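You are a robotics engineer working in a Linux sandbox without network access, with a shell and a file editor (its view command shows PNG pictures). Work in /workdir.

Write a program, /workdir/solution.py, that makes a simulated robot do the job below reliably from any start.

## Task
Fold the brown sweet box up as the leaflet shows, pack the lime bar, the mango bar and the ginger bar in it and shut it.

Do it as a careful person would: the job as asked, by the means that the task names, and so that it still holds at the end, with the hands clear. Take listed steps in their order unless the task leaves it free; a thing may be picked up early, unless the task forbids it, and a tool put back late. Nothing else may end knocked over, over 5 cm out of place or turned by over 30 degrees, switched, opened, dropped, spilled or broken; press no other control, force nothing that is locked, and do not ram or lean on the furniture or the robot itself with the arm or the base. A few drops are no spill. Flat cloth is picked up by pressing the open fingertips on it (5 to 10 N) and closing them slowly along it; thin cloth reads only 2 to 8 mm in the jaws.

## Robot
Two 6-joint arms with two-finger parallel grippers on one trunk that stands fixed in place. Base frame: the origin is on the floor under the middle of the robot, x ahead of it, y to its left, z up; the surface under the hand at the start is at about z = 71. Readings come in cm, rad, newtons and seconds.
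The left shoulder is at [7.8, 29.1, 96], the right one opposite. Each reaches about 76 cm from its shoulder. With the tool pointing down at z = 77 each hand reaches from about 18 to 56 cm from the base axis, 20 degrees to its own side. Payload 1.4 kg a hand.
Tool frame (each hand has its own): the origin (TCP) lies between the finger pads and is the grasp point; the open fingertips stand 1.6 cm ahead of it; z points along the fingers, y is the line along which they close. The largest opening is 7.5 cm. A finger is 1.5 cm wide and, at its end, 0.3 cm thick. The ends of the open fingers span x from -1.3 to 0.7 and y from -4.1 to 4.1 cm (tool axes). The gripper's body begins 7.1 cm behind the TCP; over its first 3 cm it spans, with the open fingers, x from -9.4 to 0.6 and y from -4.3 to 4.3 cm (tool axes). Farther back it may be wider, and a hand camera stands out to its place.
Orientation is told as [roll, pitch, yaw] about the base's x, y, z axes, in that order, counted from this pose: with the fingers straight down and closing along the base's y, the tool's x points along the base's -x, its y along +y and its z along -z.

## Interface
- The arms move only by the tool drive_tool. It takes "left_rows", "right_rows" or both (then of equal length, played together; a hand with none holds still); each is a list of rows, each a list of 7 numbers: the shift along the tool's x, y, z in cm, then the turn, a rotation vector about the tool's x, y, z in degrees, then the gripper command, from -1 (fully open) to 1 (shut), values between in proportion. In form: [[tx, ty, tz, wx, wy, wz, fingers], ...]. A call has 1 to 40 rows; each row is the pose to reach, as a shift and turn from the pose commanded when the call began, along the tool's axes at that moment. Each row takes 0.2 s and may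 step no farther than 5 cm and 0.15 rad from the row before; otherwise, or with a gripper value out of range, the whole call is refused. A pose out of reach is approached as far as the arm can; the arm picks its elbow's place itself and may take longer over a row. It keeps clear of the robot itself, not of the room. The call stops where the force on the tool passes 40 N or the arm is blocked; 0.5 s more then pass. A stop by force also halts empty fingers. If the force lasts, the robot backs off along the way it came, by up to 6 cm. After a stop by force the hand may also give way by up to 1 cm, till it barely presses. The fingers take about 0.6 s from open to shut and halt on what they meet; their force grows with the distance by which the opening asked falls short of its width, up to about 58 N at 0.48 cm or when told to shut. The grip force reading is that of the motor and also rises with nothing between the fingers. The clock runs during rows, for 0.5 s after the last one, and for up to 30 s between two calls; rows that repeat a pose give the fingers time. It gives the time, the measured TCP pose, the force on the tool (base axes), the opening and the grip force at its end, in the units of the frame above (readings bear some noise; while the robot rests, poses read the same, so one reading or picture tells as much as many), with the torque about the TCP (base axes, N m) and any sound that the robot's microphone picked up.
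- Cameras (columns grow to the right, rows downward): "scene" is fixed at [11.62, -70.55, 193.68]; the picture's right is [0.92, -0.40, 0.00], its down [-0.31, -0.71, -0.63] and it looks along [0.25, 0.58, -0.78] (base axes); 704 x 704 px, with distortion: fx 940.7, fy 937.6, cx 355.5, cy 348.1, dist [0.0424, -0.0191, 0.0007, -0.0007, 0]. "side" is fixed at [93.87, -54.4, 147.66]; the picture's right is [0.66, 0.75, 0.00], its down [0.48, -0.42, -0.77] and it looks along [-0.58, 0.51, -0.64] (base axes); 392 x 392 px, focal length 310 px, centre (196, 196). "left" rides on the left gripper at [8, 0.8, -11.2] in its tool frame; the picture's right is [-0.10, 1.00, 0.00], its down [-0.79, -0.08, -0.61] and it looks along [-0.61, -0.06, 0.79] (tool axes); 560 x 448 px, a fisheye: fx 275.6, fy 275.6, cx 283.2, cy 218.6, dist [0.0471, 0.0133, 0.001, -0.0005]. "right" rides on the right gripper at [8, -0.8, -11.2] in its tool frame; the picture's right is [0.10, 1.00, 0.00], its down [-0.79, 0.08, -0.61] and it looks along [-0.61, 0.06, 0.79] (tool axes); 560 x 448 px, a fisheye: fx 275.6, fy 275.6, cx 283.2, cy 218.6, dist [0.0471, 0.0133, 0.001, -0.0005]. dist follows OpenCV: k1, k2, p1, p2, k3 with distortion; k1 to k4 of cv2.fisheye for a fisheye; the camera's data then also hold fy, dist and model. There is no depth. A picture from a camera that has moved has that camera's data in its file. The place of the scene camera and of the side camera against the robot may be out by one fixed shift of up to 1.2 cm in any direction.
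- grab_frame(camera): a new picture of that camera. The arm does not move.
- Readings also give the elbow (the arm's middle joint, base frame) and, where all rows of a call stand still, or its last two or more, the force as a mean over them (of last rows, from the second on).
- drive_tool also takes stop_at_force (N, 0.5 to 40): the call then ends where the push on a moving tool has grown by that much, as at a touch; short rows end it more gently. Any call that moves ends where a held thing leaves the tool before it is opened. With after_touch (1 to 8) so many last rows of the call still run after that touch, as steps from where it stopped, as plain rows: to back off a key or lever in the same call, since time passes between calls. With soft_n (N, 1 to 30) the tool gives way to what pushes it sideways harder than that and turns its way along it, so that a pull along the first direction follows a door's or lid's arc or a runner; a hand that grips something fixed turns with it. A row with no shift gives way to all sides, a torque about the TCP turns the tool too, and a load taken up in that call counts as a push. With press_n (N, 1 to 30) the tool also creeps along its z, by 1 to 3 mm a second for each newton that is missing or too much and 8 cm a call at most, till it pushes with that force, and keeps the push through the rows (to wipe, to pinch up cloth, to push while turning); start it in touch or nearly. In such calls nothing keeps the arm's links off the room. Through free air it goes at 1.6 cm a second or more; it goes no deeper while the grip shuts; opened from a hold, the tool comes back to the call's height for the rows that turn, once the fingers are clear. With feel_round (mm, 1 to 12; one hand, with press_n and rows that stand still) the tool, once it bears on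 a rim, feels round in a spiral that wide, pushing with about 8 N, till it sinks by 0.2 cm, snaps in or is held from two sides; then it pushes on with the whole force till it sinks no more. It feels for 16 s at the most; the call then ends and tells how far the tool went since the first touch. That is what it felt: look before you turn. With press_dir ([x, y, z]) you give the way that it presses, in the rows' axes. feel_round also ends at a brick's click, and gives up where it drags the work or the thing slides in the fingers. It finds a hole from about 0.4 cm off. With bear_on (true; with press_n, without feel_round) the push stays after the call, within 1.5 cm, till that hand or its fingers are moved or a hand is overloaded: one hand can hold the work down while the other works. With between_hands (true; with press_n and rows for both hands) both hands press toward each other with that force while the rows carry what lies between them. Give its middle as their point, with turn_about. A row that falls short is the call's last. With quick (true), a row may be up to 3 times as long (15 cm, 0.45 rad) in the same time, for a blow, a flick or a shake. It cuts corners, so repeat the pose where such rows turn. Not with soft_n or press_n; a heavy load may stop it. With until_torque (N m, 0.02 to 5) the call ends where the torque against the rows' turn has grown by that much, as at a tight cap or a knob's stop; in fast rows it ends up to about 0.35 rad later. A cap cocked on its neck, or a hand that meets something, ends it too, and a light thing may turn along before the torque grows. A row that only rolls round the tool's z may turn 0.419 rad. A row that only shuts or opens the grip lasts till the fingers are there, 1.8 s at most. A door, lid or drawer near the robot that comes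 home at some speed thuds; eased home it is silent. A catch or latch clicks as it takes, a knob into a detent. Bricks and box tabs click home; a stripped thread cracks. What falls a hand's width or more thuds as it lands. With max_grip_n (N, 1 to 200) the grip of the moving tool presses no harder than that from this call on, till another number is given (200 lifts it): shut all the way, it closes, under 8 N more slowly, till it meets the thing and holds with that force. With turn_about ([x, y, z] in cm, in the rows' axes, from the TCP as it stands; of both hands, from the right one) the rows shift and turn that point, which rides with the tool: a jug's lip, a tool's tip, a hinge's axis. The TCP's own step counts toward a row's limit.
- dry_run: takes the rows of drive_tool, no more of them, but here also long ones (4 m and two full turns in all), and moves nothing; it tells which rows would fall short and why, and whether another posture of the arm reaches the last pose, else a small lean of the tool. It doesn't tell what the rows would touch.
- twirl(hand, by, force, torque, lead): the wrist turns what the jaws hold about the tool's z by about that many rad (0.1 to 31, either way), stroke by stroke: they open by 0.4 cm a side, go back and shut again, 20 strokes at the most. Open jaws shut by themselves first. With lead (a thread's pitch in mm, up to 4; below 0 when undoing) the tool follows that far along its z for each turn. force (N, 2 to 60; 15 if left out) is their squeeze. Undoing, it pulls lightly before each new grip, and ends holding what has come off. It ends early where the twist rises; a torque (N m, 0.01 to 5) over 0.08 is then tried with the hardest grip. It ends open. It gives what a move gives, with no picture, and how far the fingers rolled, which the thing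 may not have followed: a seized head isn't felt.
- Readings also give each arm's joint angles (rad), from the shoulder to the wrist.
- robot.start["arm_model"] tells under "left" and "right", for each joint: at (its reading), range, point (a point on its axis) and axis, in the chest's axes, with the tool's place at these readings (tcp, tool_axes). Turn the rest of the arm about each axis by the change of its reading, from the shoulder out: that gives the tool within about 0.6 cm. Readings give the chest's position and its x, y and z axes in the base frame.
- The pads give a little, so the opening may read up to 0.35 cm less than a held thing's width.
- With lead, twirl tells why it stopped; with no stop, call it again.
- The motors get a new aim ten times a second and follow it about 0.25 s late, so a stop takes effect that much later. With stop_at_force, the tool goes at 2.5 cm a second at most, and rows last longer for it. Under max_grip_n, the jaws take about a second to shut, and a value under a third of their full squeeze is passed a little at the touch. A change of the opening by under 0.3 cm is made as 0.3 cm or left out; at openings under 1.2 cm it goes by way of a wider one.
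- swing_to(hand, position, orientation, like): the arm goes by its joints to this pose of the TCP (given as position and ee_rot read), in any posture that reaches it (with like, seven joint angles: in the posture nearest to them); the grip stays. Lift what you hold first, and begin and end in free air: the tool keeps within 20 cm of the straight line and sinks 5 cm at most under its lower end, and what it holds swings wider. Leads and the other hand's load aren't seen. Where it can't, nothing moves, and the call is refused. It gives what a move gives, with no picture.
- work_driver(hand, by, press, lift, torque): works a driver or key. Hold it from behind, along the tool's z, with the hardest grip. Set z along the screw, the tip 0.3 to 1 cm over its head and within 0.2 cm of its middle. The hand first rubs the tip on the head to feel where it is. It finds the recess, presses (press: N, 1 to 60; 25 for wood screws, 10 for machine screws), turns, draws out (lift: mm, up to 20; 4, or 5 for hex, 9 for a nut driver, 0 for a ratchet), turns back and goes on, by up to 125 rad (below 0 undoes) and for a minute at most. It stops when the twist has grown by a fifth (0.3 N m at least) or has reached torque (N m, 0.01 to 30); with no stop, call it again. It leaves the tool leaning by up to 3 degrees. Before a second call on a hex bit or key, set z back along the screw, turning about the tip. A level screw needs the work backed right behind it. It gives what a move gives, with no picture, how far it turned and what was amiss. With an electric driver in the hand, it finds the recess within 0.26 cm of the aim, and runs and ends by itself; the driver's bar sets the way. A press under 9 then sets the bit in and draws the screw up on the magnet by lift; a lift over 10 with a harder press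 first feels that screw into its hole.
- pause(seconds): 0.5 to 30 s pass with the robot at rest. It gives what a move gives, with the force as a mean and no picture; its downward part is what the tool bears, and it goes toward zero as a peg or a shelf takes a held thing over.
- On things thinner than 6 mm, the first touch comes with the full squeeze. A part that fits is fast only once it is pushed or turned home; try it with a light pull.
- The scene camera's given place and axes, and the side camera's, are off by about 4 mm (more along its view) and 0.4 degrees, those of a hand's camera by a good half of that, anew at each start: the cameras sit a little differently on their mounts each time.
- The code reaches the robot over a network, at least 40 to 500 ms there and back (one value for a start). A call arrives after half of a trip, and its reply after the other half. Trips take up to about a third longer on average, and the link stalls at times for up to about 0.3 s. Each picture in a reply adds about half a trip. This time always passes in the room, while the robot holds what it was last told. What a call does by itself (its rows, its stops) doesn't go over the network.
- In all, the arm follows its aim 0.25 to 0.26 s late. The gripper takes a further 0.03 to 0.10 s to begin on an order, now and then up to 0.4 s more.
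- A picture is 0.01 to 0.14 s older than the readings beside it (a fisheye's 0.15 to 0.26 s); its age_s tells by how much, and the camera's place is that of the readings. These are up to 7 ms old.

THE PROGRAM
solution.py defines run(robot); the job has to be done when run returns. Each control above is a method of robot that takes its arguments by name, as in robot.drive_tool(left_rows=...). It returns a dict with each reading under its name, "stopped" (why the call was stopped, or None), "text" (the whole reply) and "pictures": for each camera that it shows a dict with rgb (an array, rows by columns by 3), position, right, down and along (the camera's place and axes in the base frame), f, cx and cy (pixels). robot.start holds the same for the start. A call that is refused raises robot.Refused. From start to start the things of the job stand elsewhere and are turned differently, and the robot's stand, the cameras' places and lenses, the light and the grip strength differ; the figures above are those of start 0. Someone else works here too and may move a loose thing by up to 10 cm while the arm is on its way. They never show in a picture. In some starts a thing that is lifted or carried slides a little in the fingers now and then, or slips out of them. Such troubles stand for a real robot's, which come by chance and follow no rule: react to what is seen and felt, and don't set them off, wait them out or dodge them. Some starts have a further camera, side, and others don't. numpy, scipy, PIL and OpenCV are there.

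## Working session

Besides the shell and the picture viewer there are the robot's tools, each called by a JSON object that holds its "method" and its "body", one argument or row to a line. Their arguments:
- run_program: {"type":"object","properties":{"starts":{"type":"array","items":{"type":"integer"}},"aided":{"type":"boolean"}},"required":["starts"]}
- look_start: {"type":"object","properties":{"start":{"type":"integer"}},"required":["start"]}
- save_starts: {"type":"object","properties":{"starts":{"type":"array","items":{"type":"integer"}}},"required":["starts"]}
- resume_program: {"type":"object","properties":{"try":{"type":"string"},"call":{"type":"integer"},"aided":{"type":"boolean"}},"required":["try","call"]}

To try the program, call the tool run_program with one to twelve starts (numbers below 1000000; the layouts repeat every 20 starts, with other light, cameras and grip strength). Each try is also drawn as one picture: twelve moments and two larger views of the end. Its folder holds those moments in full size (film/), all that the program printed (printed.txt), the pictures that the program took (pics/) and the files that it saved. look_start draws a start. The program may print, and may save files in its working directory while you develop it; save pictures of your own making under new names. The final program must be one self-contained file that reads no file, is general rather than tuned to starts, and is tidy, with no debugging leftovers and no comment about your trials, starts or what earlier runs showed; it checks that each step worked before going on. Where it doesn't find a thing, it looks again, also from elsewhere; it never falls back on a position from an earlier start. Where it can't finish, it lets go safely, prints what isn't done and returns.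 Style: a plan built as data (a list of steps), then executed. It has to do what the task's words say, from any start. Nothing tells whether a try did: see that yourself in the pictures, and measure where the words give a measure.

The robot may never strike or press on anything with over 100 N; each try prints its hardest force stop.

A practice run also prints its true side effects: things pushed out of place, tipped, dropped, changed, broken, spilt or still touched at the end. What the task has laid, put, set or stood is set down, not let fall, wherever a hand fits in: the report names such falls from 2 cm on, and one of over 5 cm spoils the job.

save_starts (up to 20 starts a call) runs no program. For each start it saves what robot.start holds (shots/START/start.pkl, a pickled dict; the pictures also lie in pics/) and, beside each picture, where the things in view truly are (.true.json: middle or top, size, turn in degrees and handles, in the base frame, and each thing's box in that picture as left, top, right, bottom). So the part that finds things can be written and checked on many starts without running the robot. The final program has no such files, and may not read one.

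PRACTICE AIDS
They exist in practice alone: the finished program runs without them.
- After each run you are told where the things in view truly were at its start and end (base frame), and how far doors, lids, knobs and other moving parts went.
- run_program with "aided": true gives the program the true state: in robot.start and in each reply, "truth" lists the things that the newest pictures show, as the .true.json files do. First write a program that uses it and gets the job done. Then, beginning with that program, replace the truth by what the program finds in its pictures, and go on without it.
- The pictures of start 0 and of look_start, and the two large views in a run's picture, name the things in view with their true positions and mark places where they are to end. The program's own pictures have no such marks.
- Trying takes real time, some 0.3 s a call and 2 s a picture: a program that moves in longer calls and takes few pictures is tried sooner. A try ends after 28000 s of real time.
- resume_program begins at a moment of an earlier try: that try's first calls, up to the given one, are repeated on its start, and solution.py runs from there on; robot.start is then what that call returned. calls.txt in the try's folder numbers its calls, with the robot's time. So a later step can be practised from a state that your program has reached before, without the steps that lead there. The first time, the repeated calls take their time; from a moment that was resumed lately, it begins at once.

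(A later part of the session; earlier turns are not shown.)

```bash
cd /workdir; cat src/f_rig.py src/p_plan.py
```

```text
# ---------------------------------------------------------------- moving and looking

class Rig:
    """Moves the hands in true coordinates and keeps the filter up to date."""

    def __init__(self, robot):
        self.robot = robot
        self.arms = {hand: Arm(robot.start, hand) for hand in HANDS}
        self.world = World(self.arms)
        self.clicks, self.holds, self.view, self.place, self.packed = 0, {}, None, None, []

    def take(self, reply):
        for arm in self.arms.values():
            arm.read(reply)
        self.clicks += str(reply.get('heard', '')).count('click')
        return reply

    def wait(self, seconds):
        self.take(self.robot.pause(seconds=seconds))

    def picture(self, hand):
        return self.take(self.robot.grab_frame(camera=hand))['pictures'][hand]

    def here(self, hand):
        arm = self.arms[hand]
        return Way(*arm.aimed()[1:], arm.gap)

    def track(self, arm, ways, speed, spin):
        """The joint commands, openings, expected readings and loads, row by row."""
        true, tip, R = arm.aimed()
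        last, rows = (arm.aim + arm.load / STIFFNESS, arm.gap, arm.aim, arm.load), []
        for way in ways:
            count = int(np.linalg.norm(way.tip - tip) / 3) + 1 if way.straight else 1
            spun, gap, load = log_rot(way.R @ R.T), last[1], last[3]
            for s in np.arange(1, count + 1) / count:
                part = Way(tip + s * (way.tip - tip), exp_rot(s * spun) @ R, 0, way.force)
                part.at = part.tip + way.at - way.tip
                true, aim, wanted, miss = arm.plan(part, true if way.straight else arm.seed(way.tip))
                if miss > 0.5:
                    raise Failed(f'the {arm.name} hand cannot reach {np.round(part.tip)}')
                wanted = load + s * (wanted - load)
                goal = (aim + wanted / STIFFNESS, gap + s * (way.gap - gap), aim, wanted)
                rows += self.between(arm, last, goal, speed, spin)
                last = goal
            tip, R = way.tip, way.R
        aim = arm.aim
        for k, row in enumerate(rows):
            arm.drag, aim = np.clip(arm.drag + (row[2] - aim) / np.radians(0.3), -1, 1), row[2]
            rows[k] = (row[0] + arm.drag * FRICTION - SAG, *row[1:])
        return rows

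    @staticmethod
    def between(arm, a, b, speed, spin):
        poses = [arm.chain(a[0] + s * (b[0] - a[0]))[:2] for s in np.linspace(0, 1, 7)]
        steps = [max(np.linalg.norm(p[0] - o[0]) / speed, np.linalg.norm(log_rot(p[1] @ o[1].T)) / spin)
                 for o, p in zip(poses, poses[1:])]
        count = int(6 * max(steps)) + 1
        return [tuple(u + (v - u) * s for u, v in zip(a, b)) for s in np.arange(1, count + 1) / count]

    def send(self, arm, rows, options):
        tip0, R0 = arm.chain(arm.command)[:2]
        sent = []
        for command, gap, _, _ in rows:
            tip, R = arm.chain(command)[:2]
            shift = (tip - TIP * R[:, 2] - tip0 + TIP * R0[:, 2]) @ R0
            grip = np.clip(1 - 2 * gap / OPEN, -1, 1)
            sent.append([float(v) for v in (*shift, *np.degrees(log_rot(R0.T @ R)), grip)])
        reply = self.take(self.robot.drive_tool(**{arm.name + '_rows': sent}, **options))
        arm.command, arm.gap, arm.aim, arm.load = rows[-1]
        return reply

    def move(self, hand, ways, speed=3.0, spin=0.11, rest=1, hitches=3, **options):
        """Takes a hand along the ways, going on after so many stops at card leaving a pad. Tells whether it got through."""
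        arm = self.arms[hand]
        rows = self.track(arm, ways, speed, spin)
        rows += rows[-1:] * rest
        while rows:
            reply = self.send(arm, rows[:40], options)
            if not reply['stopped'] and not any('out of reach' in key for key in reply):
                rows = rows[40:]
                continue
            self.recover(hand, reply)
            slip = re.search(r'row (\d+).*left the tool', reply['stopped'] or '')
            if not slip or hitches == 0:
                return False
            rows, hitches = rows[min(int(slip[1]), len(rows)) - 1:], hitches - 1
            rows[:1] = self.between(arm, (arm.command, arm.opening, arm.aim, arm.load), rows[0], 1.5, spin)
        return True

    def recover(self, hand, reply):
        """A stop takes the push off both hands. Puts it back on one that holds the box down."""
        other = OTHER[hand]
        self.arms[hand].anchor()
        hold = self.holds.pop(other, None)
        if hold is None:
            self.arms[other].adrift = True
            return
        if np.linalg.norm(reply[other + '_wrist_force']) < 0.4 * np.linalg.norm(hold.force):
            self.arms[other].anchor()
            self.move(other, [hold.moved(force=(0, 0, 0)), hold], speed=1.0)
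        self.holds[other] = hold

    def travel(self, hand, way, over=None):
        """Takes a hand to a pose over the top of the box, or else over a given height above the table."""
        arm, here = self.arms[hand], self.here(hand)
        clear = max(self.world.top(), self.world.origin[2] + 2.6) + 1.5 if over is None else self.world.origin[2] + over
        near = np.linalg.norm((way.tip - here.tip)[:2]) < 2 and np.linalg.norm(log_rot(way.R @ here.R.T)) < 0.2
        if near and not arm.adrift:
            self.move(hand, [way])
            return
        for height in clear + np.arange(0, 13, 3):
            up, above = (arm.within_reach(w.moved(EZ * max(0, height - w.tip[2]), force=(0, 0, 0))) for w in (here, way))
            a, b = arm.plan(up, arm.aimed()[0])[0], arm.plan(above, arm.seed(above.tip))[0]
            poses = [arm.chain(a + s * (b - a))[:2] for s in np.linspace(0, 1, 12)]
            if min((HAND_POINTS @ R.T + tip)[:, 2].min() for tip, R in poses) + arm.errors[18] > clear - 1.2:
                break
        above.straight = False
        self.move(hand, [up, above, way], rest=1 + 2 * arm.adrift)
        for _ in range(3):
            if not arm.adrift and np.abs(arm.q - arm.aim).max() < 0.04:
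                break
            arm.command, arm.aim, arm.adrift = arm.command + arm.q - arm.aim, arm.q.copy(), False
            self.move(hand, [way])

    def park(self, hand):
        """Takes a hand out of the other's way."""
        arm = self.arms[hand]
        azimuth = 25 * np.sign(arm.points[0, 1])
        tip = np.r_[arm.points[0, :2] + 24 * np.array([cos(azimuth), sin(azimuth)]), 96]
        if np.linalg.norm(arm.pose()[0] - tip) > 4:
            self.travel(hand, Way(tip, leaning(azimuth, 0, 0), OPEN))

    def choose(self, hand, options, what, coming=None):
        """The best of several (ways to check, bonus, result) that the arm can reach, clear of the other's ways."""
        arm, now, balls = self.arms[hand], self.here(hand).R, self.arms[OTHER[hand]].room(coming)
        best = (-np.inf, None)
        for ways, bonus, result in sorted(options, key=lambda option: -option[1]):
            bonus -= 0.02 * np.linalg.norm(log_rot(ways[0].R @ now.T))
            if 0.15 + bonus > best[0]:
                room = arm.margin(ways, balls)
                if room > 0.02 and min(room, 0.15) + bonus > best[0]:
                    best = (min(room, 0.15) + bonus, result)
        if best[1] is None:
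            raise Failed(f'the {hand} hand cannot reach {what}')
        return best[1]

    def insist(self, hand, way, direction, most):
        """Pushes harder along a direction till the fingertips have got to their place. Gives the way with that push."""
        arm = self.arms[hand]
        for _ in range(3):
            short = (way.tip - arm.pose()[0]) @ direction
            J = direction @ arm.jacobian(arm.q)[:3]
            push = np.clip(way.force @ direction + short / (0.01 * J @ (J / STIFFNESS)), 0, most)
            if short < 0.12 or push < way.force @ direction + 0.2:
                break
            way = way.moved(force=way.force + (push - way.force @ direction) * direction)
            self.move(hand, [way], speed=0.5)
        return way

    def guide(self, hand, ways, most, more=(0, 0, 0), **options):
        """Takes a hand along the ways, adding the push that keeps the fingertips on them. Gives that push."""
        arm, more = self.arms[hand], np.array(more, float)
        for way in ways:
            for _ in range(4):
                arrived = self.move(hand, [way.moved(force=way.force + more)], **options)
                miss, J = way.tip - arm.pose()[0], arm.jacobian(arm.q)[:3]
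                if arrived:
                    before, more = more, more + np.linalg.solve(0.01 * J @ (J / STIFFNESS).T, miss)
                    more /= max(1, np.linalg.norm(more) / most)
                    if np.linalg.norm(miss) < 0.25 or np.linalg.norm(more - before) < 0.2:
                        break
            print('      force', (way.force + more) @ self.world.axes, 'miss', miss @ self.world.axes, end=''); peek(self, hand)  # DEV
        return more

    def lift_off(self, hand, height=5.0):
        """Takes the push off a hand where it has got to, so that it drags nothing along, and draws it back."""
        here = Way(*self.arms[hand].pose(), self.arms[hand].gap)
        self.holds.pop(hand, None)
        self.move(hand, [here.moved(0.3 * EZ)], speed=1.5, rest=0)
        for back in (-here.R[:, 2], EZ):
            if self.move(hand, [self.arms[hand].within_reach(here.moved(0.3 * EZ + height * back))], speed=2.0):
                return

    def look(self, hand, cases=()):
        """Learns from a new picture, beginning with the case, of several sets of creases' angles, that it bears out best."""
        def merit(case):
            self.world.assume(case, 5)
            return self.world.fit(hand, self.view)[0].merit

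        for _ in range(4):
            before = self.arms[hand].q
            self.wait(0.5)
            if np.abs(self.arms[hand].q - before).max() < 0.004:
                break
        self.view = self.world.view(hand, self.picture(hand))
        if cases:
            print('    cases', [round(merit(case)) for case in cases])  # DEV
            merit(max(cases, key=merit))
        return self.world.update(hand, self.view)

    def measure(self, hand, panel, angle, spread):
        """Looks for a crease's angle near what is expected, and else at any angle."""
        for allowed in (spread, 40):
            self.world.expect(panel, angle, allowed)
            if self.look(hand) and self.world.doubt(panel) < 4:
                return
        self.world.expect(panel, angle, spread)

    def survey(self, hand, cases=()):
        """Looks for the box from above, from one place after another. The first of the cases is the tallest."""
        arm = self.arms[hand]
        for x, y, height, roll in ((0, 3, 17, 0), (-4, -6, 20, 35), (-4, 10, 20, -35), (-8, 2, 24, 0)):
            self.world.assume(cases[0] if cases else {}, 5)
            middle = self.world.origin + (x, y, 0)
            azimuth = heading(middle - arm.points[0])
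            reach = min(np.linalg.norm((middle - arm.points[0])[:2]) - 6, 44)
            tip = np.r_[arm.points[0, :2] + reach * np.array([cos(azimuth), sin(azimuth)]), middle[2] + height]
            tip[2] = max(tip[2], self.world.top() + 3)
            views = [Way(tip, leaning(azimuth, tilt, roll), OPEN) for tilt in (0, 10, 20, 30)]
            self.travel(hand, self.choose(hand, [([way], -0.03 * k, way) for k, way in enumerate(views)], 'a view of the box'))
            if self.look(hand, cases):
                return
        raise Failed('the box is not to be seen')

    def approach(self, hand, plan, done=lambda: False):
        """Goes to the first way of a plan and looks, till the plan stays the same. Gives it, or None if the job is done."""
        ways = plan()
        for _ in range(5):
            first = ways[0][0]
            self.travel(hand, first)
            if not self.look(hand):
                self.survey(hand)
                first = self.here(hand)
            if done():
                return None
            ways = plan()
            if np.linalg.norm(ways[0][0].tip - first.tip) < 2 and np.linalg.norm(log_rot(ways[0][0].R @ first.R.T)) < 0.15:
                return ways
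        raise Failed('the box does not stay where it is seen')

    def achieve(self, hand, plan, act, done, what, tries=4):
        """Repeats an action, planned anew from a fresh look each time, till a look shows that it has worked."""
        for _ in range(tries):
            ways = self.approach(hand, plan, done)
            if ways is None:
                return
            act(*ways)
            if self.look(hand) and done():
                return
        raise Failed(what)


def clear_hand(rig, hand):
    """Lets go of the card, draws a hand back and parks it."""
    arm = rig.arms[hand]
    with suppress(Failed, rig.robot.Refused):
        if arm.grip > 2 and arm.opening > 0.2:
            rig.move(hand, [Way(*arm.pose(), min(arm.opening + 2, OPEN))], rest=3)
        if arm.pose()[0][2] < rig.world.origin[2] + 7:
            rig.lift_off(hand, 8)
    rig.holds.pop(hand, None)
    with suppress(Failed, rig.robot.Refused):
        rig.park(hand)


# ---------------------------------------------------------------- the plan

def find_box(rig):
    rig.world.update('left', rig.world.view('left', rig.robot.start['pictures']['left']))
    rig.survey('left')


Place = namedtuple('Place', 'x y yaw slack twist', defaults=(2.2, 6))
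Hold = namedtuple('Hold', 'y azimuth tilt roll force')
Step = namedtuple('Step', 'what hand action arguments place hold cases', defaults=((), None, None, ()))

IN_REACH, FOR_SIDES, FOR_FRONT = Place(45.2, 17.5, 0, 2.8, 90), Place(40.5, 17.5, -10), Place(42.3, 10.5, -10, 1.6)
FOR_WING, FOR_LID = Place(40, 10.5, -10), Place(42, 11.5, -13)
FROM_FRONT, BY_MIDDLE = Hold(-4, 65, 36, 90, 12), Hold(1, 75, 36, 90, 14)
FROM_BEHIND, FAR_BEHIND = Hold(2.5, -90, 33, 180, 20), Hold(4.2, -90, 38, 180, 14)

# Each step: the hand that works, where the box has to stand for it, how the other hand holds its base down,
# and how the creases may stand after a failure.
PLAN = [
    Step('find the blank', 'left', find_box),
    Step('fold the left side up', 'left', fold_flap, ('left side', 68, 138), IN_REACH),
    Step('press the left side over', 'left', press_side, ('left side', 153), FOR_SIDES),
    Step('start the crease of the inner wall', 'left', fold_flap, ('inner wall', 15, 42), FOR_SIDES),
    Step('fold the right side up', 'left', fold_flap, ('right side', 68, 138), FOR_SIDES),
    Step('press the right side over', 'left', press_side, ('right side', 142), FOR_SIDES),
    Step('look with the right hand', 'right', Rig.survey, ('right',), FOR_SIDES),
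    Step('fold the left back ear in', 'left', fold_ear, ('left', 'left back ear'), FOR_SIDES, FROM_FRONT),
    Step('fold the right back ear in', 'left', fold_ear, ('left', 'right back ear'), FOR_SIDES, FROM_FRONT),
    Step('fold the left front ear in', 'right', fold_ear, ('right', 'left front ear'), FOR_SIDES, FROM_BEHIND),
    Step('fold the right front ear in', 'right', fold_ear, ('right', 'right front ear'), FOR_SIDES, FROM_BEHIND),
    Step('crease the inner wall', 'right', crease_inner_wall, (), FOR_SIDES, FROM_BEHIND),
    Step('crease the front wall', 'right', crease_front_wall, (), FOR_SIDES, FROM_BEHIND),
    Step('fold the front wall up', 'right', raise_front, (), FOR_SIDES, FROM_BEHIND),
    Step('stand the right side upright', 'left', press_side, ('right side', 90), FOR_FRONT),
    Step('roll the front wall into its slots', 'right', latch_front, (), FOR_FRONT, FAR_BEHIND),
    Step('fold the right wing in', 'left', fold_flap, ('right lid wing', 85, 166), FOR_WING),
    Step('fold the left wing in', 'left', fold_flap, ('left lid wing', 85, 166), FOR_LID),
    Step('fold the flap of the lid in', 'left', fold_flap, ('lid flap', 54, 113), FOR_LID),
    Step('crease the back wall', 'left', lift_lid, (), FOR_LID, BY_MIDDLE),
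    Step('fold the back wall up', 'left', raise_back, (), FOR_LID, BY_MIDDLE),
    Step('pack the lime bar', 'right', pack_bar, ('lime', 4.6), FOR_LID),
    Step('pack the mango bar', 'right', pack_bar, ('mango', 0.1), FOR_LID),
    Step('pack the ginger bar', 'right', pack_bar, ('ginger', -4.4), FOR_LID),
    Step('shut the box', 'right', shut_box, (), FOR_LID, cases=LID_CASES),
]


def prepare(rig, step, before):
    """Brings the box to its place for a step, and the idle hand to its post."""
    idle = OTHER[step.hand]
    if rig.holds and step.hold == before.hold:
        return
    for holder in list(rig.holds):
        rig.park(OTHER[holder])
        rig.lift_off(holder, 9)
    if rig.place:
        place_box(rig)
    if step.hold:
        rig.park(step.hand)
        hold_down(rig, idle, *step.hold)
    else:
        rig.park(idle)


def clear_hands(rig):
    for hand in sorted(HANDS, key=lambda hand: hand in rig.holds):
        clear_hand(rig, hand)


def carry_out(rig, step, before):
    """Does a step. After a failure it clears the hands, looks at the box anew and sets it straight. Tells whether it worked."""
    rig.place = step.place
    for attempt in range(3):
        try:
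            if attempt > 0:
                rig.world.stir(1, 4, 3)
                rig.survey('left', step.cases)
                rig.place = step.place and step.place._replace(slack=0.6 * step.place.slack, twist=0.7 * step.place.twist)
            prepare(rig, step, before)
            step.action(rig, *step.arguments)
            return True
        except (Failed, rig.robot.Refused) as trouble:
            print(f'{step.what}: {trouble}')
            clear_hands(rig)
    return False


def run(robot):
    rig = Rig(robot)
    for number, step in enumerate(PLAN):
        if not carry_out(rig, step, PLAN[number - 1]):
            print('Not done:', '; '.join(left.what for left in PLAN[number:]))
            return
        print('Done:', step.what)
    clear_hands(rig)
```

```bash
cd /workdir; cat src/a_geo.py src/b_arm.py src/o_shut.py; cat dev/t45.py
```

```text
"""Folds a mailer box from its flat blank, packs three bars and shuts it.

Lengths are in cm, forces in N, and angles in degrees unless they are joint angles.
"""
import re
from collections import namedtuple
from contextlib import suppress

import cv2
import numpy as np
from scipy.optimize import least_squares
from scipy.spatial.transform import Rotation

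HANDS = ('left', 'right')
OTHER = {'left': 'right', 'right': 'left'}
EX, EY, EZ = np.eye(3)
DOWN = np.diag([-1.0, 1.0, -1.0])


class Failed(Exception):
    """A step cannot be finished."""


# ---------------------------------------------------------------- geometry

def unit(v):
    v = np.asarray(v, float)
    return v / (np.linalg.norm(v, axis=-1, keepdims=True) + 1e-12)


def cross(a, b):
    a, b = np.asarray(a, float), np.asarray(b, float)
    return a[..., [1, 2, 0]] * b[..., [2, 0, 1]] - a[..., [2, 0, 1]] * b[..., [1, 2, 0]]


def exp_rot(v):
    angle = np.sqrt(v[0] ** 2 + v[1] ** 2 + v[2] ** 2) + 1e-12
    x, y, z = v[0] / angle, v[1] / angle, v[2] / angle
    k = np.array([[0, -z, y], [z, 0, -x], [-y, x, 0]])
    return np.eye(3) + np.sin(angle) * k + (1 - np.cos(angle)) * k @ k


def log_rot(R):
    return Rotation.from_matrix(R).as_rotvec()


def turn(axis, degrees):
    return exp_rot(np.asarray(axis, float) * np.radians(degrees))


def sin(degrees):
    return np.sin(np.radians(degrees))


def cos(degrees):
    return np.cos(np.radians(degrees))


def heading(v):
    return np.degrees(np.arctan2(v[1], v[0]))


def wrap(degrees):
    return (degrees + 180) % 360 - 180


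def frame(z, y):
    """Tool axes with the fingers along z, closing along y."""
    z = unit(z)
    y = unit(np.asarray(y, float) - z * (np.asarray(y, float) @ z))
    return np.column_stack([cross(y, z), y, z])


def leaning(azimuth, tilt, roll):
    """Tool axes with the fingers tilted from straight down toward an azimuth, then rolled."""
    return turn(EZ, azimuth) @ turn(EY, -tilt) @ DOWN @ turn(EZ, roll)


# ---------------------------------------------------------------- the arms

TIP = 1.6
OPEN = 7.5
JOINTS = [0, 1, 3, 4, 5, 6]
WRIST_STOP = 1.44
MOST_BEND = 9.8, 0.31
STIFFNESS = np.array([80, 80, 80, 10, 10, 10.0])
FRICTION = np.radians([0.08, 0.42, 0.3, 0.2, 0.11, 0.11])
SAG = np.radians([0, 0, 0.2, -0.05, 0, 0])
HAND_POINTS = np.array([(x, y, z) for x, z in ((0, 0), (-9.4, -8.7), (1, -8.7)) for y in (-4.3, 4.3)] + [(9.5, 0, -12.5)])
HAND_BALLS = np.array([(-0.5, 0, -1.5, 1.5), (-2.5, 0, -5.5, 3.2), (-1.5, 0, -10.5, 4.5), (-7, 0, -10.5, 4.5),
                       (4, 0, -12.5, 2), (8, 0, -12.7, 2.2), (-4.45, 0, -14.5, 3.8), (-4.45, 0, -18.2, 3.8)])
LINK_MASSES = np.array([1.47, 0.98, 0.47, 0.4, 0.7])


def off_body(balls):
    """How far the balls of a hand and its wrist stay ahead of the robot's own beam."""
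    return (balls[:10, 0] - balls[:10, 3]).min() - 14


class Way:
    """A pose of the fingertips, with the opening and the force that they shall exert at a point."""

    def __init__(self, tip, R, gap, force=(0, 0, 0), at=None, straight=True):
        self.tip, self.R, self.gap = np.asarray(tip, float), R, gap
        self.force, self.straight = np.asarray(force, float), straight
        self.at = self.tip if at is None else np.asarray(at, float)

    def moved(self, shift=(0, 0, 0), gap=None, force=None):
        return Way(self.tip + shift, self.R, self.gap if gap is None else gap,
                   self.force if force is None else force, self.at + shift)

    def clearance(self, points):
        """How far points stay from the fingers and the gripper's body."""
        x, y, z = ((points - self.tip) @ self.R).T
        finger = np.max([z, x - 0.6, 0.7 * (z - x - 0.8), np.abs(y) - self.gap / 2 - 0.3 + 0.23 * z,
                         self.gap / 2 - np.abs(y)], 0)
        body = np.max([z + 8.7, x - 1, -x - 9.4, np.abs(y) - 5], 0)
        return np.minimum(finger, body).min(initial=10)

    def wrench(self):
        return np.r_[self.force, cross(self.at - self.tip, self.force)]


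class Arm:
    """Kinematics of one arm. Its errors: 6 joint offsets, 6 of the camera's mount, 4 joints' flex, 3 of its foot."""

    SPREAD = np.r_[0.015, 0.02, 0.02, 0.04, 0.04, 0.04, [0.2] * 3, [0.003] * 3, 0.0007, 0.0007, 0.003, 0.003, 1, 1, 0.5]

    def __init__(self, start, name):
        model, chest = start['arm_model'][name], np.array(start['chest axes']).T
        self.name = name
        self.zero, self.range = np.array(model['at'])[JOINTS], np.array(model['range'])[JOINTS]
        self.points = np.array(model['point'])[JOINTS] @ chest.T + start['chest position']
        self.axes = unit(np.array(model['axis'])[JOINTS] @ chest.T)
        tcp, self.R0 = self.pose_in(start)
        self.tip0 = tcp + TIP * self.R0[:, 2]
        camera = start['pictures'][name]
        u, _, v = np.linalg.svd(np.column_stack([camera['right'], camera['down'], camera['along']]))
        self.mount = self.R0.T @ u @ v, self.R0.T @ (camera['position'] - self.tip0)
        self.errors = np.r_[np.zeros(12), 0.001, 0.001, 0.008, 0.008, np.zeros(3)]
        self.load = np.zeros(6)
        self.read(start)
        self.command, self.aim, self.gap = self.q.copy(), self.q.copy(), OPEN
        self.drag, self.adrift, self.carried = np.zeros(6), False, None

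    def pose_in(self, reply):
        R = Rotation.from_euler('xyz', reply[self.name + '_ee_rot']).as_matrix() @ DOWN
        return np.array(reply[self.name + '_position'], float), R

    def read(self, reply):
        if self.name + '_position' in reply:
            tcp, R = self.pose_in(reply)
            self.q = self.solve(tcp + TIP * R[:, 2], R, np.array(reply[self.name + '_joint angles'])[JOINTS], 1)[0]
            self.opening, self.grip = reply[self.name + '_finger_gap'], reply[self.name + '_gripper_force']

    def anchor(self):
        """After a stop the robot takes the measured pose for its command."""
        self.command, self.aim, self.load, self.adrift = self.q.copy(), self.q.copy(), np.zeros(6), True

    def chain(self, q):
        """The fingertips' place, the tool's axes, and a point and the axis of each joint."""
        R, t, points, axes = np.eye(3), np.zeros(3), [], []
        for point, axis, angle in zip(self.points, self.axes, q - self.zero):
            points.append(R @ point + t)
            axes.append(R @ axis)
            Q = exp_rot(axis * angle)
            R, t = R @ Q, t + R @ (point - Q @ point)
        return R @ self.tip0 + t, R @ self.R0, np.array(points), np.array(axes)

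    def jacobian(self, q):
        tip, _, points, axes = self.chain(q)
        return np.vstack([cross(axes, tip - points).T, axes.T])

    def solve(self, tip, R, q, slack=0.0):
        """Joint angles for a pose, near the given ones, and by how much they miss it."""
        for _ in range(40):
            here, axes_here, points, axes = self.chain(q)
            miss = np.r_[tip - here, 20 * log_rot(R @ axes_here.T)]
            if np.abs(miss).max() < 0.003:
                break
            J = np.vstack([cross(axes, here - points).T, 20 * axes.T])
            step = np.linalg.solve(J.T @ J + 0.3 * np.eye(6), J.T @ miss)
            step *= min(1, 0.4 / (np.abs(step).max() + 1e-9))
            q = np.clip(q + step, self.range[:, 0] - slack, self.range[:, 1] + slack)
        return q, np.linalg.norm(miss)

    def weight(self, q):
        """The torques of the links' weight."""
        tip, R, points, axes = self.chain(q)
        middles = np.vstack([(points[1:5] + points[2:]) / 2, points[5] + 0.27 * (tip - points[5]) - 1.5 * R[:, 0]])
        moments = cross(middles[None] - points[:, None], -0.0981 * EZ) * LINK_MASSES[:, None]
        carried = np.arange(1, 6)[None] >= np.arange(6)[:, None]
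        return ((moments * carried[..., None]).sum(1) * axes).sum(1)

    def offset(self, q, load, errors=None):
        """What the joints truly stand beyond their readings."""
        errors = self.errors if errors is None else errors
        return errors[:6] + np.r_[0, errors[12:16], 0] * (self.weight(q) - load)

    def pose(self, errors=None):
        """Where the fingertips truly are, and the tool's true axes."""
        errors = self.errors if errors is None else errors
        tip, R = self.chain(self.q + self.offset(self.q, self.load, errors))[:2]
        return tip + errors[16:], R

    def aimed(self):
        """The true joint angles that the arm was last sent to, and their pose."""
        true = self.aim + self.offset(self.aim, self.load)
        tip, R = self.chain(true)[:2]
        return true, tip + self.errors[16:], R

    def camera(self, errors):
        tip, R = self.pose(errors)
        return R @ exp_rot(errors[9:12]) @ self.mount[0], tip + R @ (self.mount[1] + errors[6:9])

    def parts(self):
        """Points round each finger, the gripper's body, its load, the wrist and the forearm, as they truly stand."""
        tip, R = self.pose()
        half = self.opening / 2
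        parts = [[(x, sign * y, -h) for h in np.linspace(0, 8.7, 4) for x in (0.6, -0.8 - h) for y in (half, half + 0.3 + 0.23 * h)]
                 for sign in (-1, 1)]
        parts.append([(x, y, z) for x in (-9.4, -4, 0.8) for y in np.linspace(-5, 5, 5) for z in (-8.7, -12, -15, -19)])
        parts += [self.carried] if self.carried is not None else []
        corners = unit([(x, y, z) for x in (-1, 0, 1) for y in (-1, 0, 1) for z in (-1, 0, 1)])
        wrist = [ball[:3] + ball[3] * corners for ball in self.balls(self.q + self.offset(self.q, self.load))[7:]]
        return [np.array(part) @ R.T + tip for part in parts] + wrist

    def plan(self, way, seed):
        """For a way: the true joint angles, the readings to expect, the torques to exert, and the miss."""
        true, miss = self.solve(way.tip - self.errors[16:], way.R, seed, 0.15)
        J = self.jacobian(true)
        load = 0.01 * J.T @ way.wrench()
        bent = J @ (load / STIFFNESS)
        load /= max(1, np.linalg.norm(bent[:3]) / MOST_BEND[0], np.linalg.norm(bent[3:]) / MOST_BEND[1])
        return true, true - self.offset(true, load), load, miss

    def within_reach(self, way):
        """A way, shifted or made more upright as far as the joints and the robot's body need it."""
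        for _ in range(12):
            true, aim, _, miss = self.plan(way, self.seed(way.tip))
            if true[2] < 0.45:
                way = way.moved(1.5 * unit((self.points[0] - way.tip) * (1, 1, 0)))
            elif miss > 0.1 or true[3] > WRIST_STOP or np.minimum(aim - self.range[:, 0], self.range[:, 1] - aim)[:5].min() < 0.02:
                way = Way(way.tip, exp_rot(0.12 * cross(way.R[:, 2], -EZ)) @ way.R, way.gap)
            elif off_body(self.balls(true)) < 1:
                way = way.moved(EX)
            else:
                break
        return way

    def balls(self, *postures):
        """The middles and radii of balls that fill the hand, the wrist and the forearm."""
        rows = []
        for q in postures:
            tip, R, points, _ = self.chain(q)
            hand = HAND_BALLS[:, :3] @ R.T + tip
            forearm = points[3] + np.linspace(0, 1, 6)[:, None] * (points[2] - points[3])
            middles = np.vstack([hand, points[4] + 0.5 * (points[4] - hand[-1]), forearm])
            rows.append(np.column_stack([middles + self.errors[16:], np.r_[HAND_BALLS[:, 3], [4] * 7]]))
        return np.vstack(rows)

    def room(self, ways=None):
        """The balls that the arm and its command take up, now or along some ways."""
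        if ways is None:
            return self.balls(self.aimed()[0], self.command)
        plans = [self.plan(way, self.seed(way.tip)) for way in ways]
        return self.balls(*(q for true, aim, load, _ in plans for q in (true, aim + load / STIFFNESS)))

    def margin(self, ways, other):
        """How far the joints stay from their stops, and the arm from the other's balls; below 0 where they do not."""
        least = np.inf
        q = self.seed(ways[0].tip)
        for way in ways:
            q, aim, load, miss = self.plan(way, q)
            command = aim + load / STIFFNESS
            room = np.minimum(np.minimum(aim, command) - self.range[:, 0], self.range[:, 1] - np.maximum(aim, command))
            balls = self.balls(q, command)
            apart = np.linalg.norm(balls[:, None, :3] - other[:, :3], axis=2) - balls[:, None, 3] - other[:, 3]
            least = min(least, room.min() - miss, WRIST_STOP - q[3], (min(aim[2], command[2]) - 0.35) / 2,
                        off_body(balls) / 40, (apart.min() - 1.0) / 25)
            if least < -0.1:
                break
        return least

    def seed(self, tip):
        """Joint angles with the tool straight down and the arm heading for a point."""
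        swing = np.radians(heading(tip - self.points[0])) * self.axes[0, 2]
        return np.array([swing, 0.5, 1.45, 1.2, np.pi / 2, 0])


# ---------------------------------------------------------------- shutting the box

SHUT = {'back wall': 87.5, 'lid': 94, 'lid flap': 86}
AJAR = {'back wall': 85, 'lid': 82, 'lid flap': 93}
LID_CASES = [{'back wall': 52, 'lid': lid, 'lid flap': 58} for lid in (44, 22, 2)] + [AJAR, SHUT]
# The lid, its flap, how far down the flap the fingertip lies, the jaws' spare width, and the pushes on flap and lid.
TUCKING = [(60, 66, 2.2, 1.2, 0.5, 0), (60, 80, 2.2, 1.2, 1.5, 0), (60, 92, 2.3, 0.9, 2.2, 0), (61, 102, 2.4, 0.6, 2.6, 0),
           (63, 108, 2.6, 0, 2.6, 0.5), (67, 108, 2.6, 0, 2.6, 1), (71, 108, 2.6, 0, 2.6, 1.3), (75, 108, 2.6, 0, 2.6, 1.5),
           (78, 106, 2.6, 0, 2.4, 1.5), (83, 97, 1.5, -1.1, 1.5, 2)]


def astride(world, R, lid, flap, radius, spare, push=0.0, press=0.0):
    """One fingertip on the outer face of the lid's flap, and the other one on the lid or over it."""
    point, _, normal = world.spot('lid flap', radius, changed={'back wall': 88, 'lid': lid, 'lid flap': flap})
    closing = R[:, 1] * np.sign(R[2, 1])
    gap = 2.7 / (closing @ world.axes @ (0, sin(17), cos(17))) + spare
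    return Way(point - 0.2 * normal + gap / 2 * closing, R, gap, push * world.axes[:, 1] - press * EZ)


def lower_lid(rig):
    """The left hand pushes the lid well over, while the right one keeps the box from sliding. Gives both tools' axes."""
    world = rig.world
    arc = [(58, 5, 11.5, 0.6), (72, 8, 10, 1.2), (86, 20, 8, 2.5), (90, 35, 5.8, 3.5), (90, 50, 4.9, 3.8), (90, 60, 4.9, 3.8)]

    def strokes(flip, tilt):
        return [[facing(world, flip, y, z, tilt) for y, z in ((-10, 6), (-7.7, 3.5), (-11, 4), (-11, 13), (-5, 6))]]

    rig.travel('right', plan_front(rig, strokes, 'the front wall')[0][0], over=8)
    fence, = rig.approach('right', lambda: plan_front(rig, strokes, 'the front wall'))
    rig.move('right', fence[1:2], speed=1.0, max_grip_n=10)
    down, lower = rig.approach('left', lambda: plan_lid(rig, arc, OPEN))
    rig.move('left', down, speed=1.5)
    rig.move('left', lower[:-1], speed=1.0)
    rig.guide('left', lower[-1:], 4, speed=0.8)
    rig.guide('left', [behind_lid(world, lower[0].R, OPEN, 89, 60, 9, 2.8)], 3, speed=0.8)
    rig.move('right', fence[2:4], speed=1.5)
    world.stir(0.3, 1)
    world.expect('back wall', 89, 1)
    world.expect('lid', 60, 6)
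    rig.look('right')
    return lower[0].R, fence[0].R


def tuck_in(rig):
    """The right hand folds the flap in and brings it down behind the front wall, while the left one backs the box up.

    Tells whether the flap has gone in. The left hand then holds the lid down.
    """
    world = rig.world
    left_R, right_R = lower_lid(rig)
    left, right = np.zeros((2, 3))
    rig.move('right', [astride(world, right_R, 56, world.angle('lid flap') - 25, 2.2, 1.2)], speed=1.2)
    for *pose, push, press in TUCKING:
        way, backing = astride(world, right_R, *pose, push, press), behind_lid(world, left_R, OPEN, 89, 60, 9, 2.4 - press)
        right = rig.guide('right', [way], 4, right, speed=0.7)
        left = rig.guide('left', [backing.moved(force=backing.force - 0.6 * push * world.axes[:, 1])], 4, left, speed=0.7)
    inside = (rig.arms['right'].pose()[0] - way.tip)[2] < 0.9
    if inside:
        rig.guide('left', [behind_lid(world, left_R, OPEN, 88, 82, 9, 3)], 2, speed=0.7)
    here = Way(*rig.arms['right'].pose(), way.gap)
    rig.move('right', [here.moved(-height * here.R[:, 2]) for height in (1, 5)], speed=1.0)
    world.stir(0.4, 1.5)
    world.assume(AJAR, 3)
    return inside


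def press_lid(rig):
    """Presses the lid home by its front edge."""
    world = rig.world

    def strokes(flip, tilt):
        _, y, z = world.local(world.spot('lid', 11.8)[0])
        return [[facing(world, flip, y, z + 2.5, tilt), facing(world, flip, -4.4, 4.95, tilt, press=3)]]

    ways, = rig.approach('right', lambda: plan_front(rig, strokes, 'the lid'))
    rig.move('right', ways, speed=0.8, max_grip_n=10)
    clear_hand(rig, 'left')
    rig.insist('right', ways[-1], -EZ, 12)
    where(rig, 'right', 'pressed'); peek(rig, 'right')  # DEV
    rig.wait(4)
    rig.lift_off('right', 7)


def shut_box(rig):
    world = rig.world

    def turned():
        return world.angle('back wall') + world.angle('lid')

    for _ in range(4):
        if turned() > 160 or tuck_in(rig):
            press_lid(rig)
        world.stir(0.3, 1)
        world.assume(LID_CASES[0], 5)
        clear_hand(rig, 'left')
        rig.wait(3)
        rig.survey('right', LID_CASES)
        if turned() > 175:
            return
    raise Failed('the lid does not stay shut')
exec(open('/workdir/dev/mock.py').read())
for s in (25,20,23,24,33,36):
    r=snapped(f'081_start{s}','back',s%20); w=r.world
    print(s,'bw',round(w.angle('back wall'),1),'lid',round(w.angle('lid'),1),'lf',round(w.angle('lid flap')),w.x[:3].round(1),round(w.yaw))
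    arc = [(25, 0, 11.5, 0.5), (37, 0, 10.5, 1), (50, 2, 9, 1.5), (65, 4, 8, 2.5), (78, 6, 7.5, 3), (90, 10, 7.5, 3.5), (90, 25, 7.5, 3.5)]
    def choose(self,hand,options,what,coming=None):
        for o in options:
            R=o[0][0].R; print('    ',f"tilt {np.degrees(np.arccos(-R[2,2])):.0f} az {heading(R[:,2])-w.yaw:.0f} x {heading(R[:,0])-w.yaw:.0f}",w.local(o[0][1].tip).round(1),why(self,hand,o[0]))
        return CH(self,hand,options,what,coming)
    Rig.choose=choose if s in (25,20) else CH
    try:
        d,p=plan_lid(r,arc); print('  ->',put(r,'left',d[0]),[round(x.clearance(w.rims()),2) for x in d])
    except Failed as e: print(e)
```

```bash
cd /workdir; cat src/e_world.py src/n_bars.py
```

```text
# ---------------------------------------------------------------- what is known of the box and the arms

class World:
    """A Kalman filter over the box's place (x, y, z, yaw), its creases and the errors of both arms."""

    CREASES = slice(4, 18)
    ERRORS = {'left': slice(18, 37), 'right': slice(37, 56)}

    def __init__(self, arms):
        self.arms = arms
        self.x = np.r_[46, 14, 72.5, 0, np.zeros(14), arms['left'].errors, arms['right'].errors]
        self.P = np.diag(np.r_[10, 10, 1, 0.5, [0.004] * 14, Arm.SPREAD, Arm.SPREAD] ** 2)
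        self.placed, self.locked = False, np.zeros(14, bool)

    @property
    def origin(self):
        return self.x[:3]

    @property
    def yaw(self):
        return np.degrees(self.x[3])

    @property
    def axes(self):
        return turn(EZ, self.yaw)

    def at(self, x, y, z):
        return self.origin + self.axes @ (x, y, z)

    def local(self, point):
        return (point - self.origin) @ self.axes

    def angle(self, panel):
        return np.degrees(self.x[3 + BLANK.index[panel]])

    def doubt(self, panel):
        k = 3 + BLANK.index[panel]
        return np.degrees(np.sqrt(self.P[k, k]))

    def beyond(self, panel, angle):
        """Whether a crease is known to stand at an angle at least."""
        return self.angle(panel) >= angle and self.doubt(panel) < 6

    def panels(self, changed=()):
        angles = np.r_[0, np.degrees(self.x[self.CREASES])]
        for panel, angle in dict(changed).items():
            angles[BLANK.index[panel]] = angle
        return BLANK.fold(self.axes, self.origin, angles)

    def spot(self, panel, out, along=0.0, changed=()):
        """A point in a panel, counted from the middle of its crease, with the way out there and the inner normal."""
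        i = BLANK.index[panel]
        R, t = (part[i] for part in self.panels(changed))
        return R @ (BLANK.pivot[i] + out * BLANK.out[i] + along * BLANK.axis[i]) + t, R @ BLANK.out[i], R[:, 2]

    def rims(self, without=()):
        """Points on the edges of the panels that stand up from the table."""
        R, t = self.panels()
        points = np.einsum('nij,nj->ni', R[BLANK.owner], BLANK.points) + t[BLANK.owner]
        return points[(points[:, 2] > self.origin[2] + 1) & ~np.isin(BLANK.owner, [BLANK.index[name] for name in without])]

    def top(self):
        """The height of the box's highest corner."""
        return max((outline @ R.T + t)[:, 2].max() for outline, R, t in zip(BLANK.outline, *self.panels()))

    def reset(self, k, value, spread):
        self.x[k] = value
        self.P[k, :] = self.P[:, k] = 0
        self.P[k, k] = spread ** 2

    def expect(self, panel, angle, spread):
        self.reset(3 + BLANK.index[panel], np.radians(angle), np.radians(spread))

    def assume(self, case, spread):
        for panel, angle in case.items():
            self.expect(panel, angle, spread)

    def lock(self, panel, angle):
        self.expect(panel, angle, 0.7)
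        self.locked[BLANK.index[panel] - 1] = True

    def stir(self, shift=0.3, yaw=1.5, creases=1.0):
        """Allows for what a touch may have done to the box."""
        folded = (np.abs(self.x[self.CREASES]) > 0.1) & ~self.locked
        spread = np.r_[shift, shift, 0.01, np.radians(yaw), np.radians(np.where(folded, creases, 0.1))]
        self.P[:18, :18] += np.diag(spread ** 2)

    def seen_from(self, hand, x):
        """The box's axes, origin and creases in the axes of a hand's camera."""
        R, t = self.arms[hand].camera(x[self.ERRORS[hand]])
        return R.T @ exp_rot(EZ * x[3]), R.T @ (x[:3] - t), np.r_[0, np.degrees(x[self.CREASES])]

    @staticmethod
    def between(a, b):
        return np.r_[(b[1] - a[1]) @ a[0], log_rot(a[0].T @ b[0]), np.radians(b[2] - a[2])[1:]]

    def linear(self, hand, x):
        """What a camera should see, how that depends on the state, and what no state explains."""
        seen, H = self.seen_from(hand, x), np.zeros((20, len(x)))
        H[6:, self.CREASES] = np.eye(14)
        for k in np.r_[0:4, self.ERRORS[hand]]:
            H[:, k] = self.between(seen, self.seen_from(hand, x + 1e-5 * (np.arange(len(x)) == k))) / 1e-5
        tips = (np.array([0, 0, 14.0]) - seen[1]) @ seen[0]
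        lever = np.eye(20)
        lever[:3, 3:6] = cross(tips, np.eye(3)).T
        noise = lever @ np.diag(np.r_[[0.06] * 3, [0.003] * 3, [0.008] * 14] ** 2) @ lever.T
        return seen, H, noise

    def fit(self, hand, view):
        """Finds the box in a view, near where it should be or else far round there."""
        seen, H, noise = self.linear(hand, self.x)
        best = Fit(view, *seen, H @ self.P @ H.T + 4 * noise).solve() if self.placed else None
        if best is not None and best.share > 0.72:
            return best, False
        P = self.P.copy()
        P[:4, :] = P[:, :4] = 0
        P[:4, :4] = np.diag(np.array([0.8, 0.8, 1.0 if not self.placed else 0.15, 0.05]) ** 2)
        spread = H @ P @ H.T + 9 * noise
        guess = Fit(view, *seen, spread)
        fits = [Fit(view, *guess.state(np.r_[x, np.zeros(14)]), spread).solve() for x in guess.places()]
        found = max(fits, key=lambda fit: fit.merit)
        if best is None:
            return found, True
        apart = np.linalg.norm(self.between(best.state(), found.state())[:6] * (1, 1, 1, 10, 10, 10))
        return (found, True) if found.merit > best.merit + (4 if apart > 1 else 12) else (best, False)

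    def view(self, hand, picture):
        R, t = self.arms[hand].camera(self.x[self.ERRORS[hand]])
        return View(picture, [(part - t) @ R for arm in self.arms.values() for part in arm.parts()])

    def update(self, hand, view):
        """Learns from a view. Tells whether the box was seen in it."""
        fit, moved = self.fit(hand, view)
        if fit.share < (0.62 if moved else 0.5) or fit.seen < 25 or moved and fit.merit < 30:
            return False
        if moved:
            for k, spread in ((0, 10), (1, 10), (3, 0.5)):
                self.reset(k, self.x[k], spread)
        x, prior = self.x.copy(), np.linalg.inv(self.P)
        for _ in range(4 if moved else 2):
            seen, H, noise = self.linear(hand, x)
            information = np.linalg.solve(np.eye(20) + fit.information @ noise, fit.information)
            P = np.linalg.inv(prior + H.T @ information @ H)
            x = x + P @ (H.T @ information @ self.between(seen, fit.state()) + prior @ (self.x - x))
        self.x, self.P, self.placed = x, (P + P.T) / 2, True
        for name, arm in self.arms.items():
            arm.errors = x[self.ERRORS[name]].copy()
        return True


# ---------------------------------------------------------------- the bars

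BAR = np.array([9.6, 3.6, 1.7])
BAR_WEIGHT = 0.6
# A wrapper's colour, as the logarithms of red over green and of green over blue.
WRAPPERS = {'lime': (-0.46, 0.96), 'mango': (0.59, 1.32), 'ginger': (1.1, 0.36)}
CORNERS = np.array([(x, y, z) for x in (-0.5, 0.5) for y in (-0.5, 0.5) for z in (-0.5, 0.5)])


class Bar:
    """A bar that lies on its face or on its side."""

    def __init__(self, middle, yaw, size):
        self.middle, self.yaw, self.size = np.asarray(middle, float), yaw, size

    def corners(self):
        return self.middle + (CORNERS * self.size) @ turn(EZ, self.yaw).T

    def lies_like(self, other):
        return np.linalg.norm(self.middle - other.middle) < 0.8 and abs(wrap(2 * (self.yaw - other.yaw))) < 8 and self.size[1] == other.size[1]

    def fills(self, arm):
        """Whether the jaws stand as wide as the bar is."""
        return abs(arm.opening - self.size[1]) < 0.6


def wrapper_patches(rgb, name):
    """The outlines of the patches that have a wrapper's colour, the largest first."""
    red, green, blue = cv2.split(rgb + 5)
    colour, wanted = np.dstack([np.log(red / green), np.log(green / blue)]), np.array(WRAPPERS[name])
    depth = np.maximum(colour @ wanted / (wanted @ wanted), 1)
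    mask = np.linalg.norm((colour - depth[..., None] * wanted) * (1.3, 1), axis=2) < 0.45
    mask = cv2.morphologyEx(cv2.dilate(mask.astype(np.uint8), np.ones((2, 2))), cv2.MORPH_OPEN, np.ones((3, 3)))
    patches = cv2.findContours(mask, cv2.RETR_EXTERNAL, cv2.CHAIN_APPROX_NONE)[0]
    return [p[:, 0] - 0.5 for p in sorted(patches, key=cv2.contourArea, reverse=True)[:6] if cv2.contourArea(p) > 40]


def fit_bar(outline, eye, size, table, in_sight):
    """The bar whose shadow, cast from the camera on the outline's plane, matches it. Gives the misfit too."""
    (x, y), (a, b), yaw = cv2.minAreaRect(outline[:, :2].astype(np.float32))
    around = np.array([(cos(angle), sin(angle)) for angle in (yaw + np.add.outer([0, 90, 180, 270], [-12, 0, 12])).ravel()])
    distance = np.linalg.norm(outline.mean(0) - eye)
    reach, weight = (outline[:, :2] @ around.T).max(0) + 0.003 * distance, np.ones(len(around))

    def spans(v):
        rays = Bar(v[:3], 10 * v[3], size).corners() - eye
        return (eye + rays * (outline[0, 2] - eye[2]) / rays[:, 2:])[:, :2] @ around.T

    def misfit(v):
        over = spans(v).max(0) - reach
        return np.r_[over * np.where(over > 0, weight, 1), 0.03 * distance * (v[2] - size[2] / 2 - table - 0.6)]

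    v = np.array([x, y, table + 0.6 + size[2] / 2, (yaw + 90 * (a < b)) / 10])
    for _ in range(3):
        weight = np.where(in_sight(Bar(v[:3], 10 * v[3], size).corners()), 1, 0.02)[spans(v).argmax(0)]
        v = least_squares(misfit, v).x
    return np.sqrt((misfit(v) ** 2).sum() / weight.sum()) + (weight.mean() < 0.5), Bar(v[:3], 10 * v[3], size)


def see_bar(rig, name):
    """Where the right hand's newest picture shows a bar, or None."""
    world, arm = rig.world, rig.arms['right']
    view, (R, eye) = rig.view, arm.camera(arm.errors)
    table, (panel_R, panel_t) = world.origin[2] - HALF_CARD, world.panels()

    def in_sight(points):
        hidden = BLANK.depth(R.T @ panel_R, (panel_t - eye) @ R, (points - eye) @ R, 0)[0] > 0.5
        return (view.read(view.open, view.project((points - eye) @ R)) > 0.9) & ~hidden

    rays = [view.rays(patch) @ R.T for patch in wrapper_patches(view.rgb, name)]
    patches = [eye + ray * (table + 2 - eye[2]) / ray[:, 2:] for ray in rays if ray[:, 2].max() < -0.2]
    fits = []
    for patch in patches[:3]:
        near = [other for other in patches if np.linalg.norm(other - patch.mean(0), axis=1).max() < 10]
        for outline in [patch] + [np.vstack(near)] * (len(near) > 1):
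            for size, doubt in ((BAR, 0), (BAR[[0, 2, 1]], 0.05)):
                misfit, bar = fit_bar(outline, eye, size, table, in_sight)
                if -0.7 < bar.middle[2] - size[2] / 2 - table < 2.7:
                    fits.append((misfit + doubt, bar))
    misfit, bar = min(fits, key=lambda fit: fit[0], default=(1, None))
    rig.misfit = misfit  # DEV
    return bar if misfit < 0.3 else None


def find_bar(rig, name):
    """Looks for a bar from where the hand is, and then from one place after another."""
    world, arm = rig.world, rig.arms['right']
    for place in (None, (46, -16), world.at(0, 1, 0)[:2], (53, -22), (38, -12), (42, -28)):
        if place is not None:
            tip = np.r_[place, world.origin[2] + 12]
            views = [Way(tip, leaning(azimuth, tilt, 0), OPEN) for tilt in (12, 22) for azimuth in (70, 45)]
            rig.travel('right', rig.choose('right', [([way], -0.02 * k, way) for k, way in enumerate(views)], 'a view of the bars'), 8)
        rig.look('right')
        bar = see_bar(rig, name)
        if bar is not None:
            return bar
    raise Failed(f'the {name} bar is not to be seen')


def is_packed(world, bar):
    """Whether a bar lies on the base, clear of where the lid's flap comes down."""
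    x, y, z = world.local(bar.corners()).T
    return np.abs(x).max() < 8.2 and y.min() > -5.8 and y.max() < 7.4 and z.min() < 0.95


def round_bar(world, bar, tilt, aslant, gap):
    """Fingers on both sides of a bar, leaning along it toward the lid and aslant away from the robot."""
    azimuth = world.yaw + 90 + wrap(2 * (bar.yaw - world.yaw - 90)) / 2
    R = turn(turn(EZ, azimuth)[:, 0], -aslant) @ leaning(azimuth, tilt, 0)
    return Way(bar.middle + (bar.size[2] / 2 - 0.95 + 1.3 * sin(aslant)) * EZ, R, gap)


def pick_bar(rig, name, bar):
    """Takes a bar up gently. Gives it as it lay and the grasp, or None if the fingers do not hold it."""
    world, arm = rig.world, rig.arms['right']
    for _ in range(4):
        room = 0.8 if np.abs(world.local(bar.middle)[:2]).max() < 7 else 2.0
        options = []
        for tilt in (24, 30, 15):
            for aslant in (0, 5, 10, 15, 20):
                grasp = round_bar(world, bar, tilt, aslant, bar.size[1] + room)
                if grasp.clearance(world.rims()) > 0.1:
                    options.append(([grasp, grasp.moved(7 * EZ)], -0.015 * aslant - 0.002 * abs(tilt - 24), grasp))
        grasp = rig.choose('right', options, f'the {name} bar')
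        rig.travel('right', grasp.moved(6 * EZ), over=8)
        before, bar = bar, find_bar(rig, name)
        if bar.lies_like(before) and np.linalg.norm(rig.here('right').tip - grasp.tip) < 6.5:
            break
    else:
        return None
    grasp = grasp.moved(bar.middle - before.middle)
    print('    bar', name, bar.middle, round(bar.yaw), bar.size, round(rig.misfit, 2), truth_of(rig).get(name + ' bar', {}).get('centre'))  # DEV
    rig.move('right', [grasp.moved(2 * EZ), grasp], speed=1.5, rest=2, max_grip_n=5)
    rig.move('right', [grasp.moved(gap=0)], rest=9)
    where(rig, 'right', 'grip'); print(arm.grip)  # DEV
    high = grasp.moved((world.origin[2] + 5.7 + bar.size[2] / 2 - bar.middle[2]) * EZ, 0, BAR_WEIGHT * EZ)
    if bar.fills(arm) and rig.move('right', [high], speed=1.5, hitches=0) and bar.fills(arm):
        return bar, grasp
    rig.move('right', [Way(*arm.pose(), bar.size[1] + room)], rest=3)
    rig.move('right', [high.moved(gap=bar.size[1] + room, force=(0, 0, 0))], speed=1.5)
    return None


def plan_laying(rig, bar, x):
    world, options = rig.world, []
    for tilt in (24, 30, 36):
        laid = round_bar(world, Bar(world.at(x, 0.9, HALF_CARD + bar.size[2] / 2), world.yaw + 90, bar.size), tilt, 0, 0)
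        options.append(([laid, laid.moved(5.6 * EZ)], -0.002 * tilt, laid))
    return rig.choose('right', options, 'the inside of the box')


def set_bar_down(rig, bar, laid):
    """Lowers the held bar to a place, lets it go and draws the fingers up."""
    arm, more = rig.arms['right'], np.zeros(3)
    if bar.fills(arm):
        rig.move('right', [laid.moved(5.6 * EZ, 0, BAR_WEIGHT * EZ)], speed=1.5, hitches=0)
        more = rig.guide('right', [laid.moved(2.2 * EZ, 0, BAR_WEIGHT * EZ)], 1.5, speed=1.5, hitches=0) * (1, 1, 0)
    if bar.fills(arm):
        rig.move('right', [laid.moved(-0.1 * EZ, 0, more - 0.5 * EZ)], speed=0.7, rest=2, hitches=0)
        where(rig, 'right', 'laid')  # DEV
    here = Way(*arm.pose(), bar.size[1] + 0.5, more)
    rig.move('right', [here], rest=4)
    rig.move('right', [here.moved((laid.tip[2] + height - here.tip[2]) * EZ) for height in (2, 7)], speed=1.2)


def lay_bar(rig, bar, grasp, x):
    """Carries the held bar low over the front wall and lays it in the box, or else back where it lay."""
    arm = rig.arms['right']
    arm.carried = CORNERS * (11, 4.2, 2.6) @ turn(EY, 24).T
    try:
        laid = plan_laying(rig, bar, x)
        for _ in range(3):
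            held = rig.move('right', [laid.moved(5.6 * EZ, force=BAR_WEIGHT * EZ)], speed=2.0, hitches=0)
            rig.look('right')
            before, laid = laid, plan_laying(rig, bar, x)
            if not held or np.linalg.norm(laid.tip - before.tip) < 1.5:
                break
    except Failed:
        laid = grasp
        raise
    finally:
        arm.carried = None
        set_bar_down(rig, bar, laid)
        rig.world.stir(0.15, 0.7)


def pack_bar(rig, name, x):
    """Packs a bar at an x of the box, or farther to the left where the one before needs the room."""
    x = np.clip(min([x] + [other - 4.35 for other in rig.packed]), x - 0.3, x)
    for _ in range(5):
        bar = find_bar(rig, name)
        print('    seen', name, rig.world.local(bar.middle), round(wrap(bar.yaw - rig.world.yaw)), round(rig.misfit, 2), truth_of(rig).get(name + ' bar', {}).get('centre'))  # DEV
        if is_packed(rig.world, bar):
            rig.packed.append(rig.world.local(bar.middle)[0])
            return
        held = pick_bar(rig, name, bar)
        if held:
            lay_bar(rig, *held, x)
    raise Failed(f'the {name} bar is not in the box')
```

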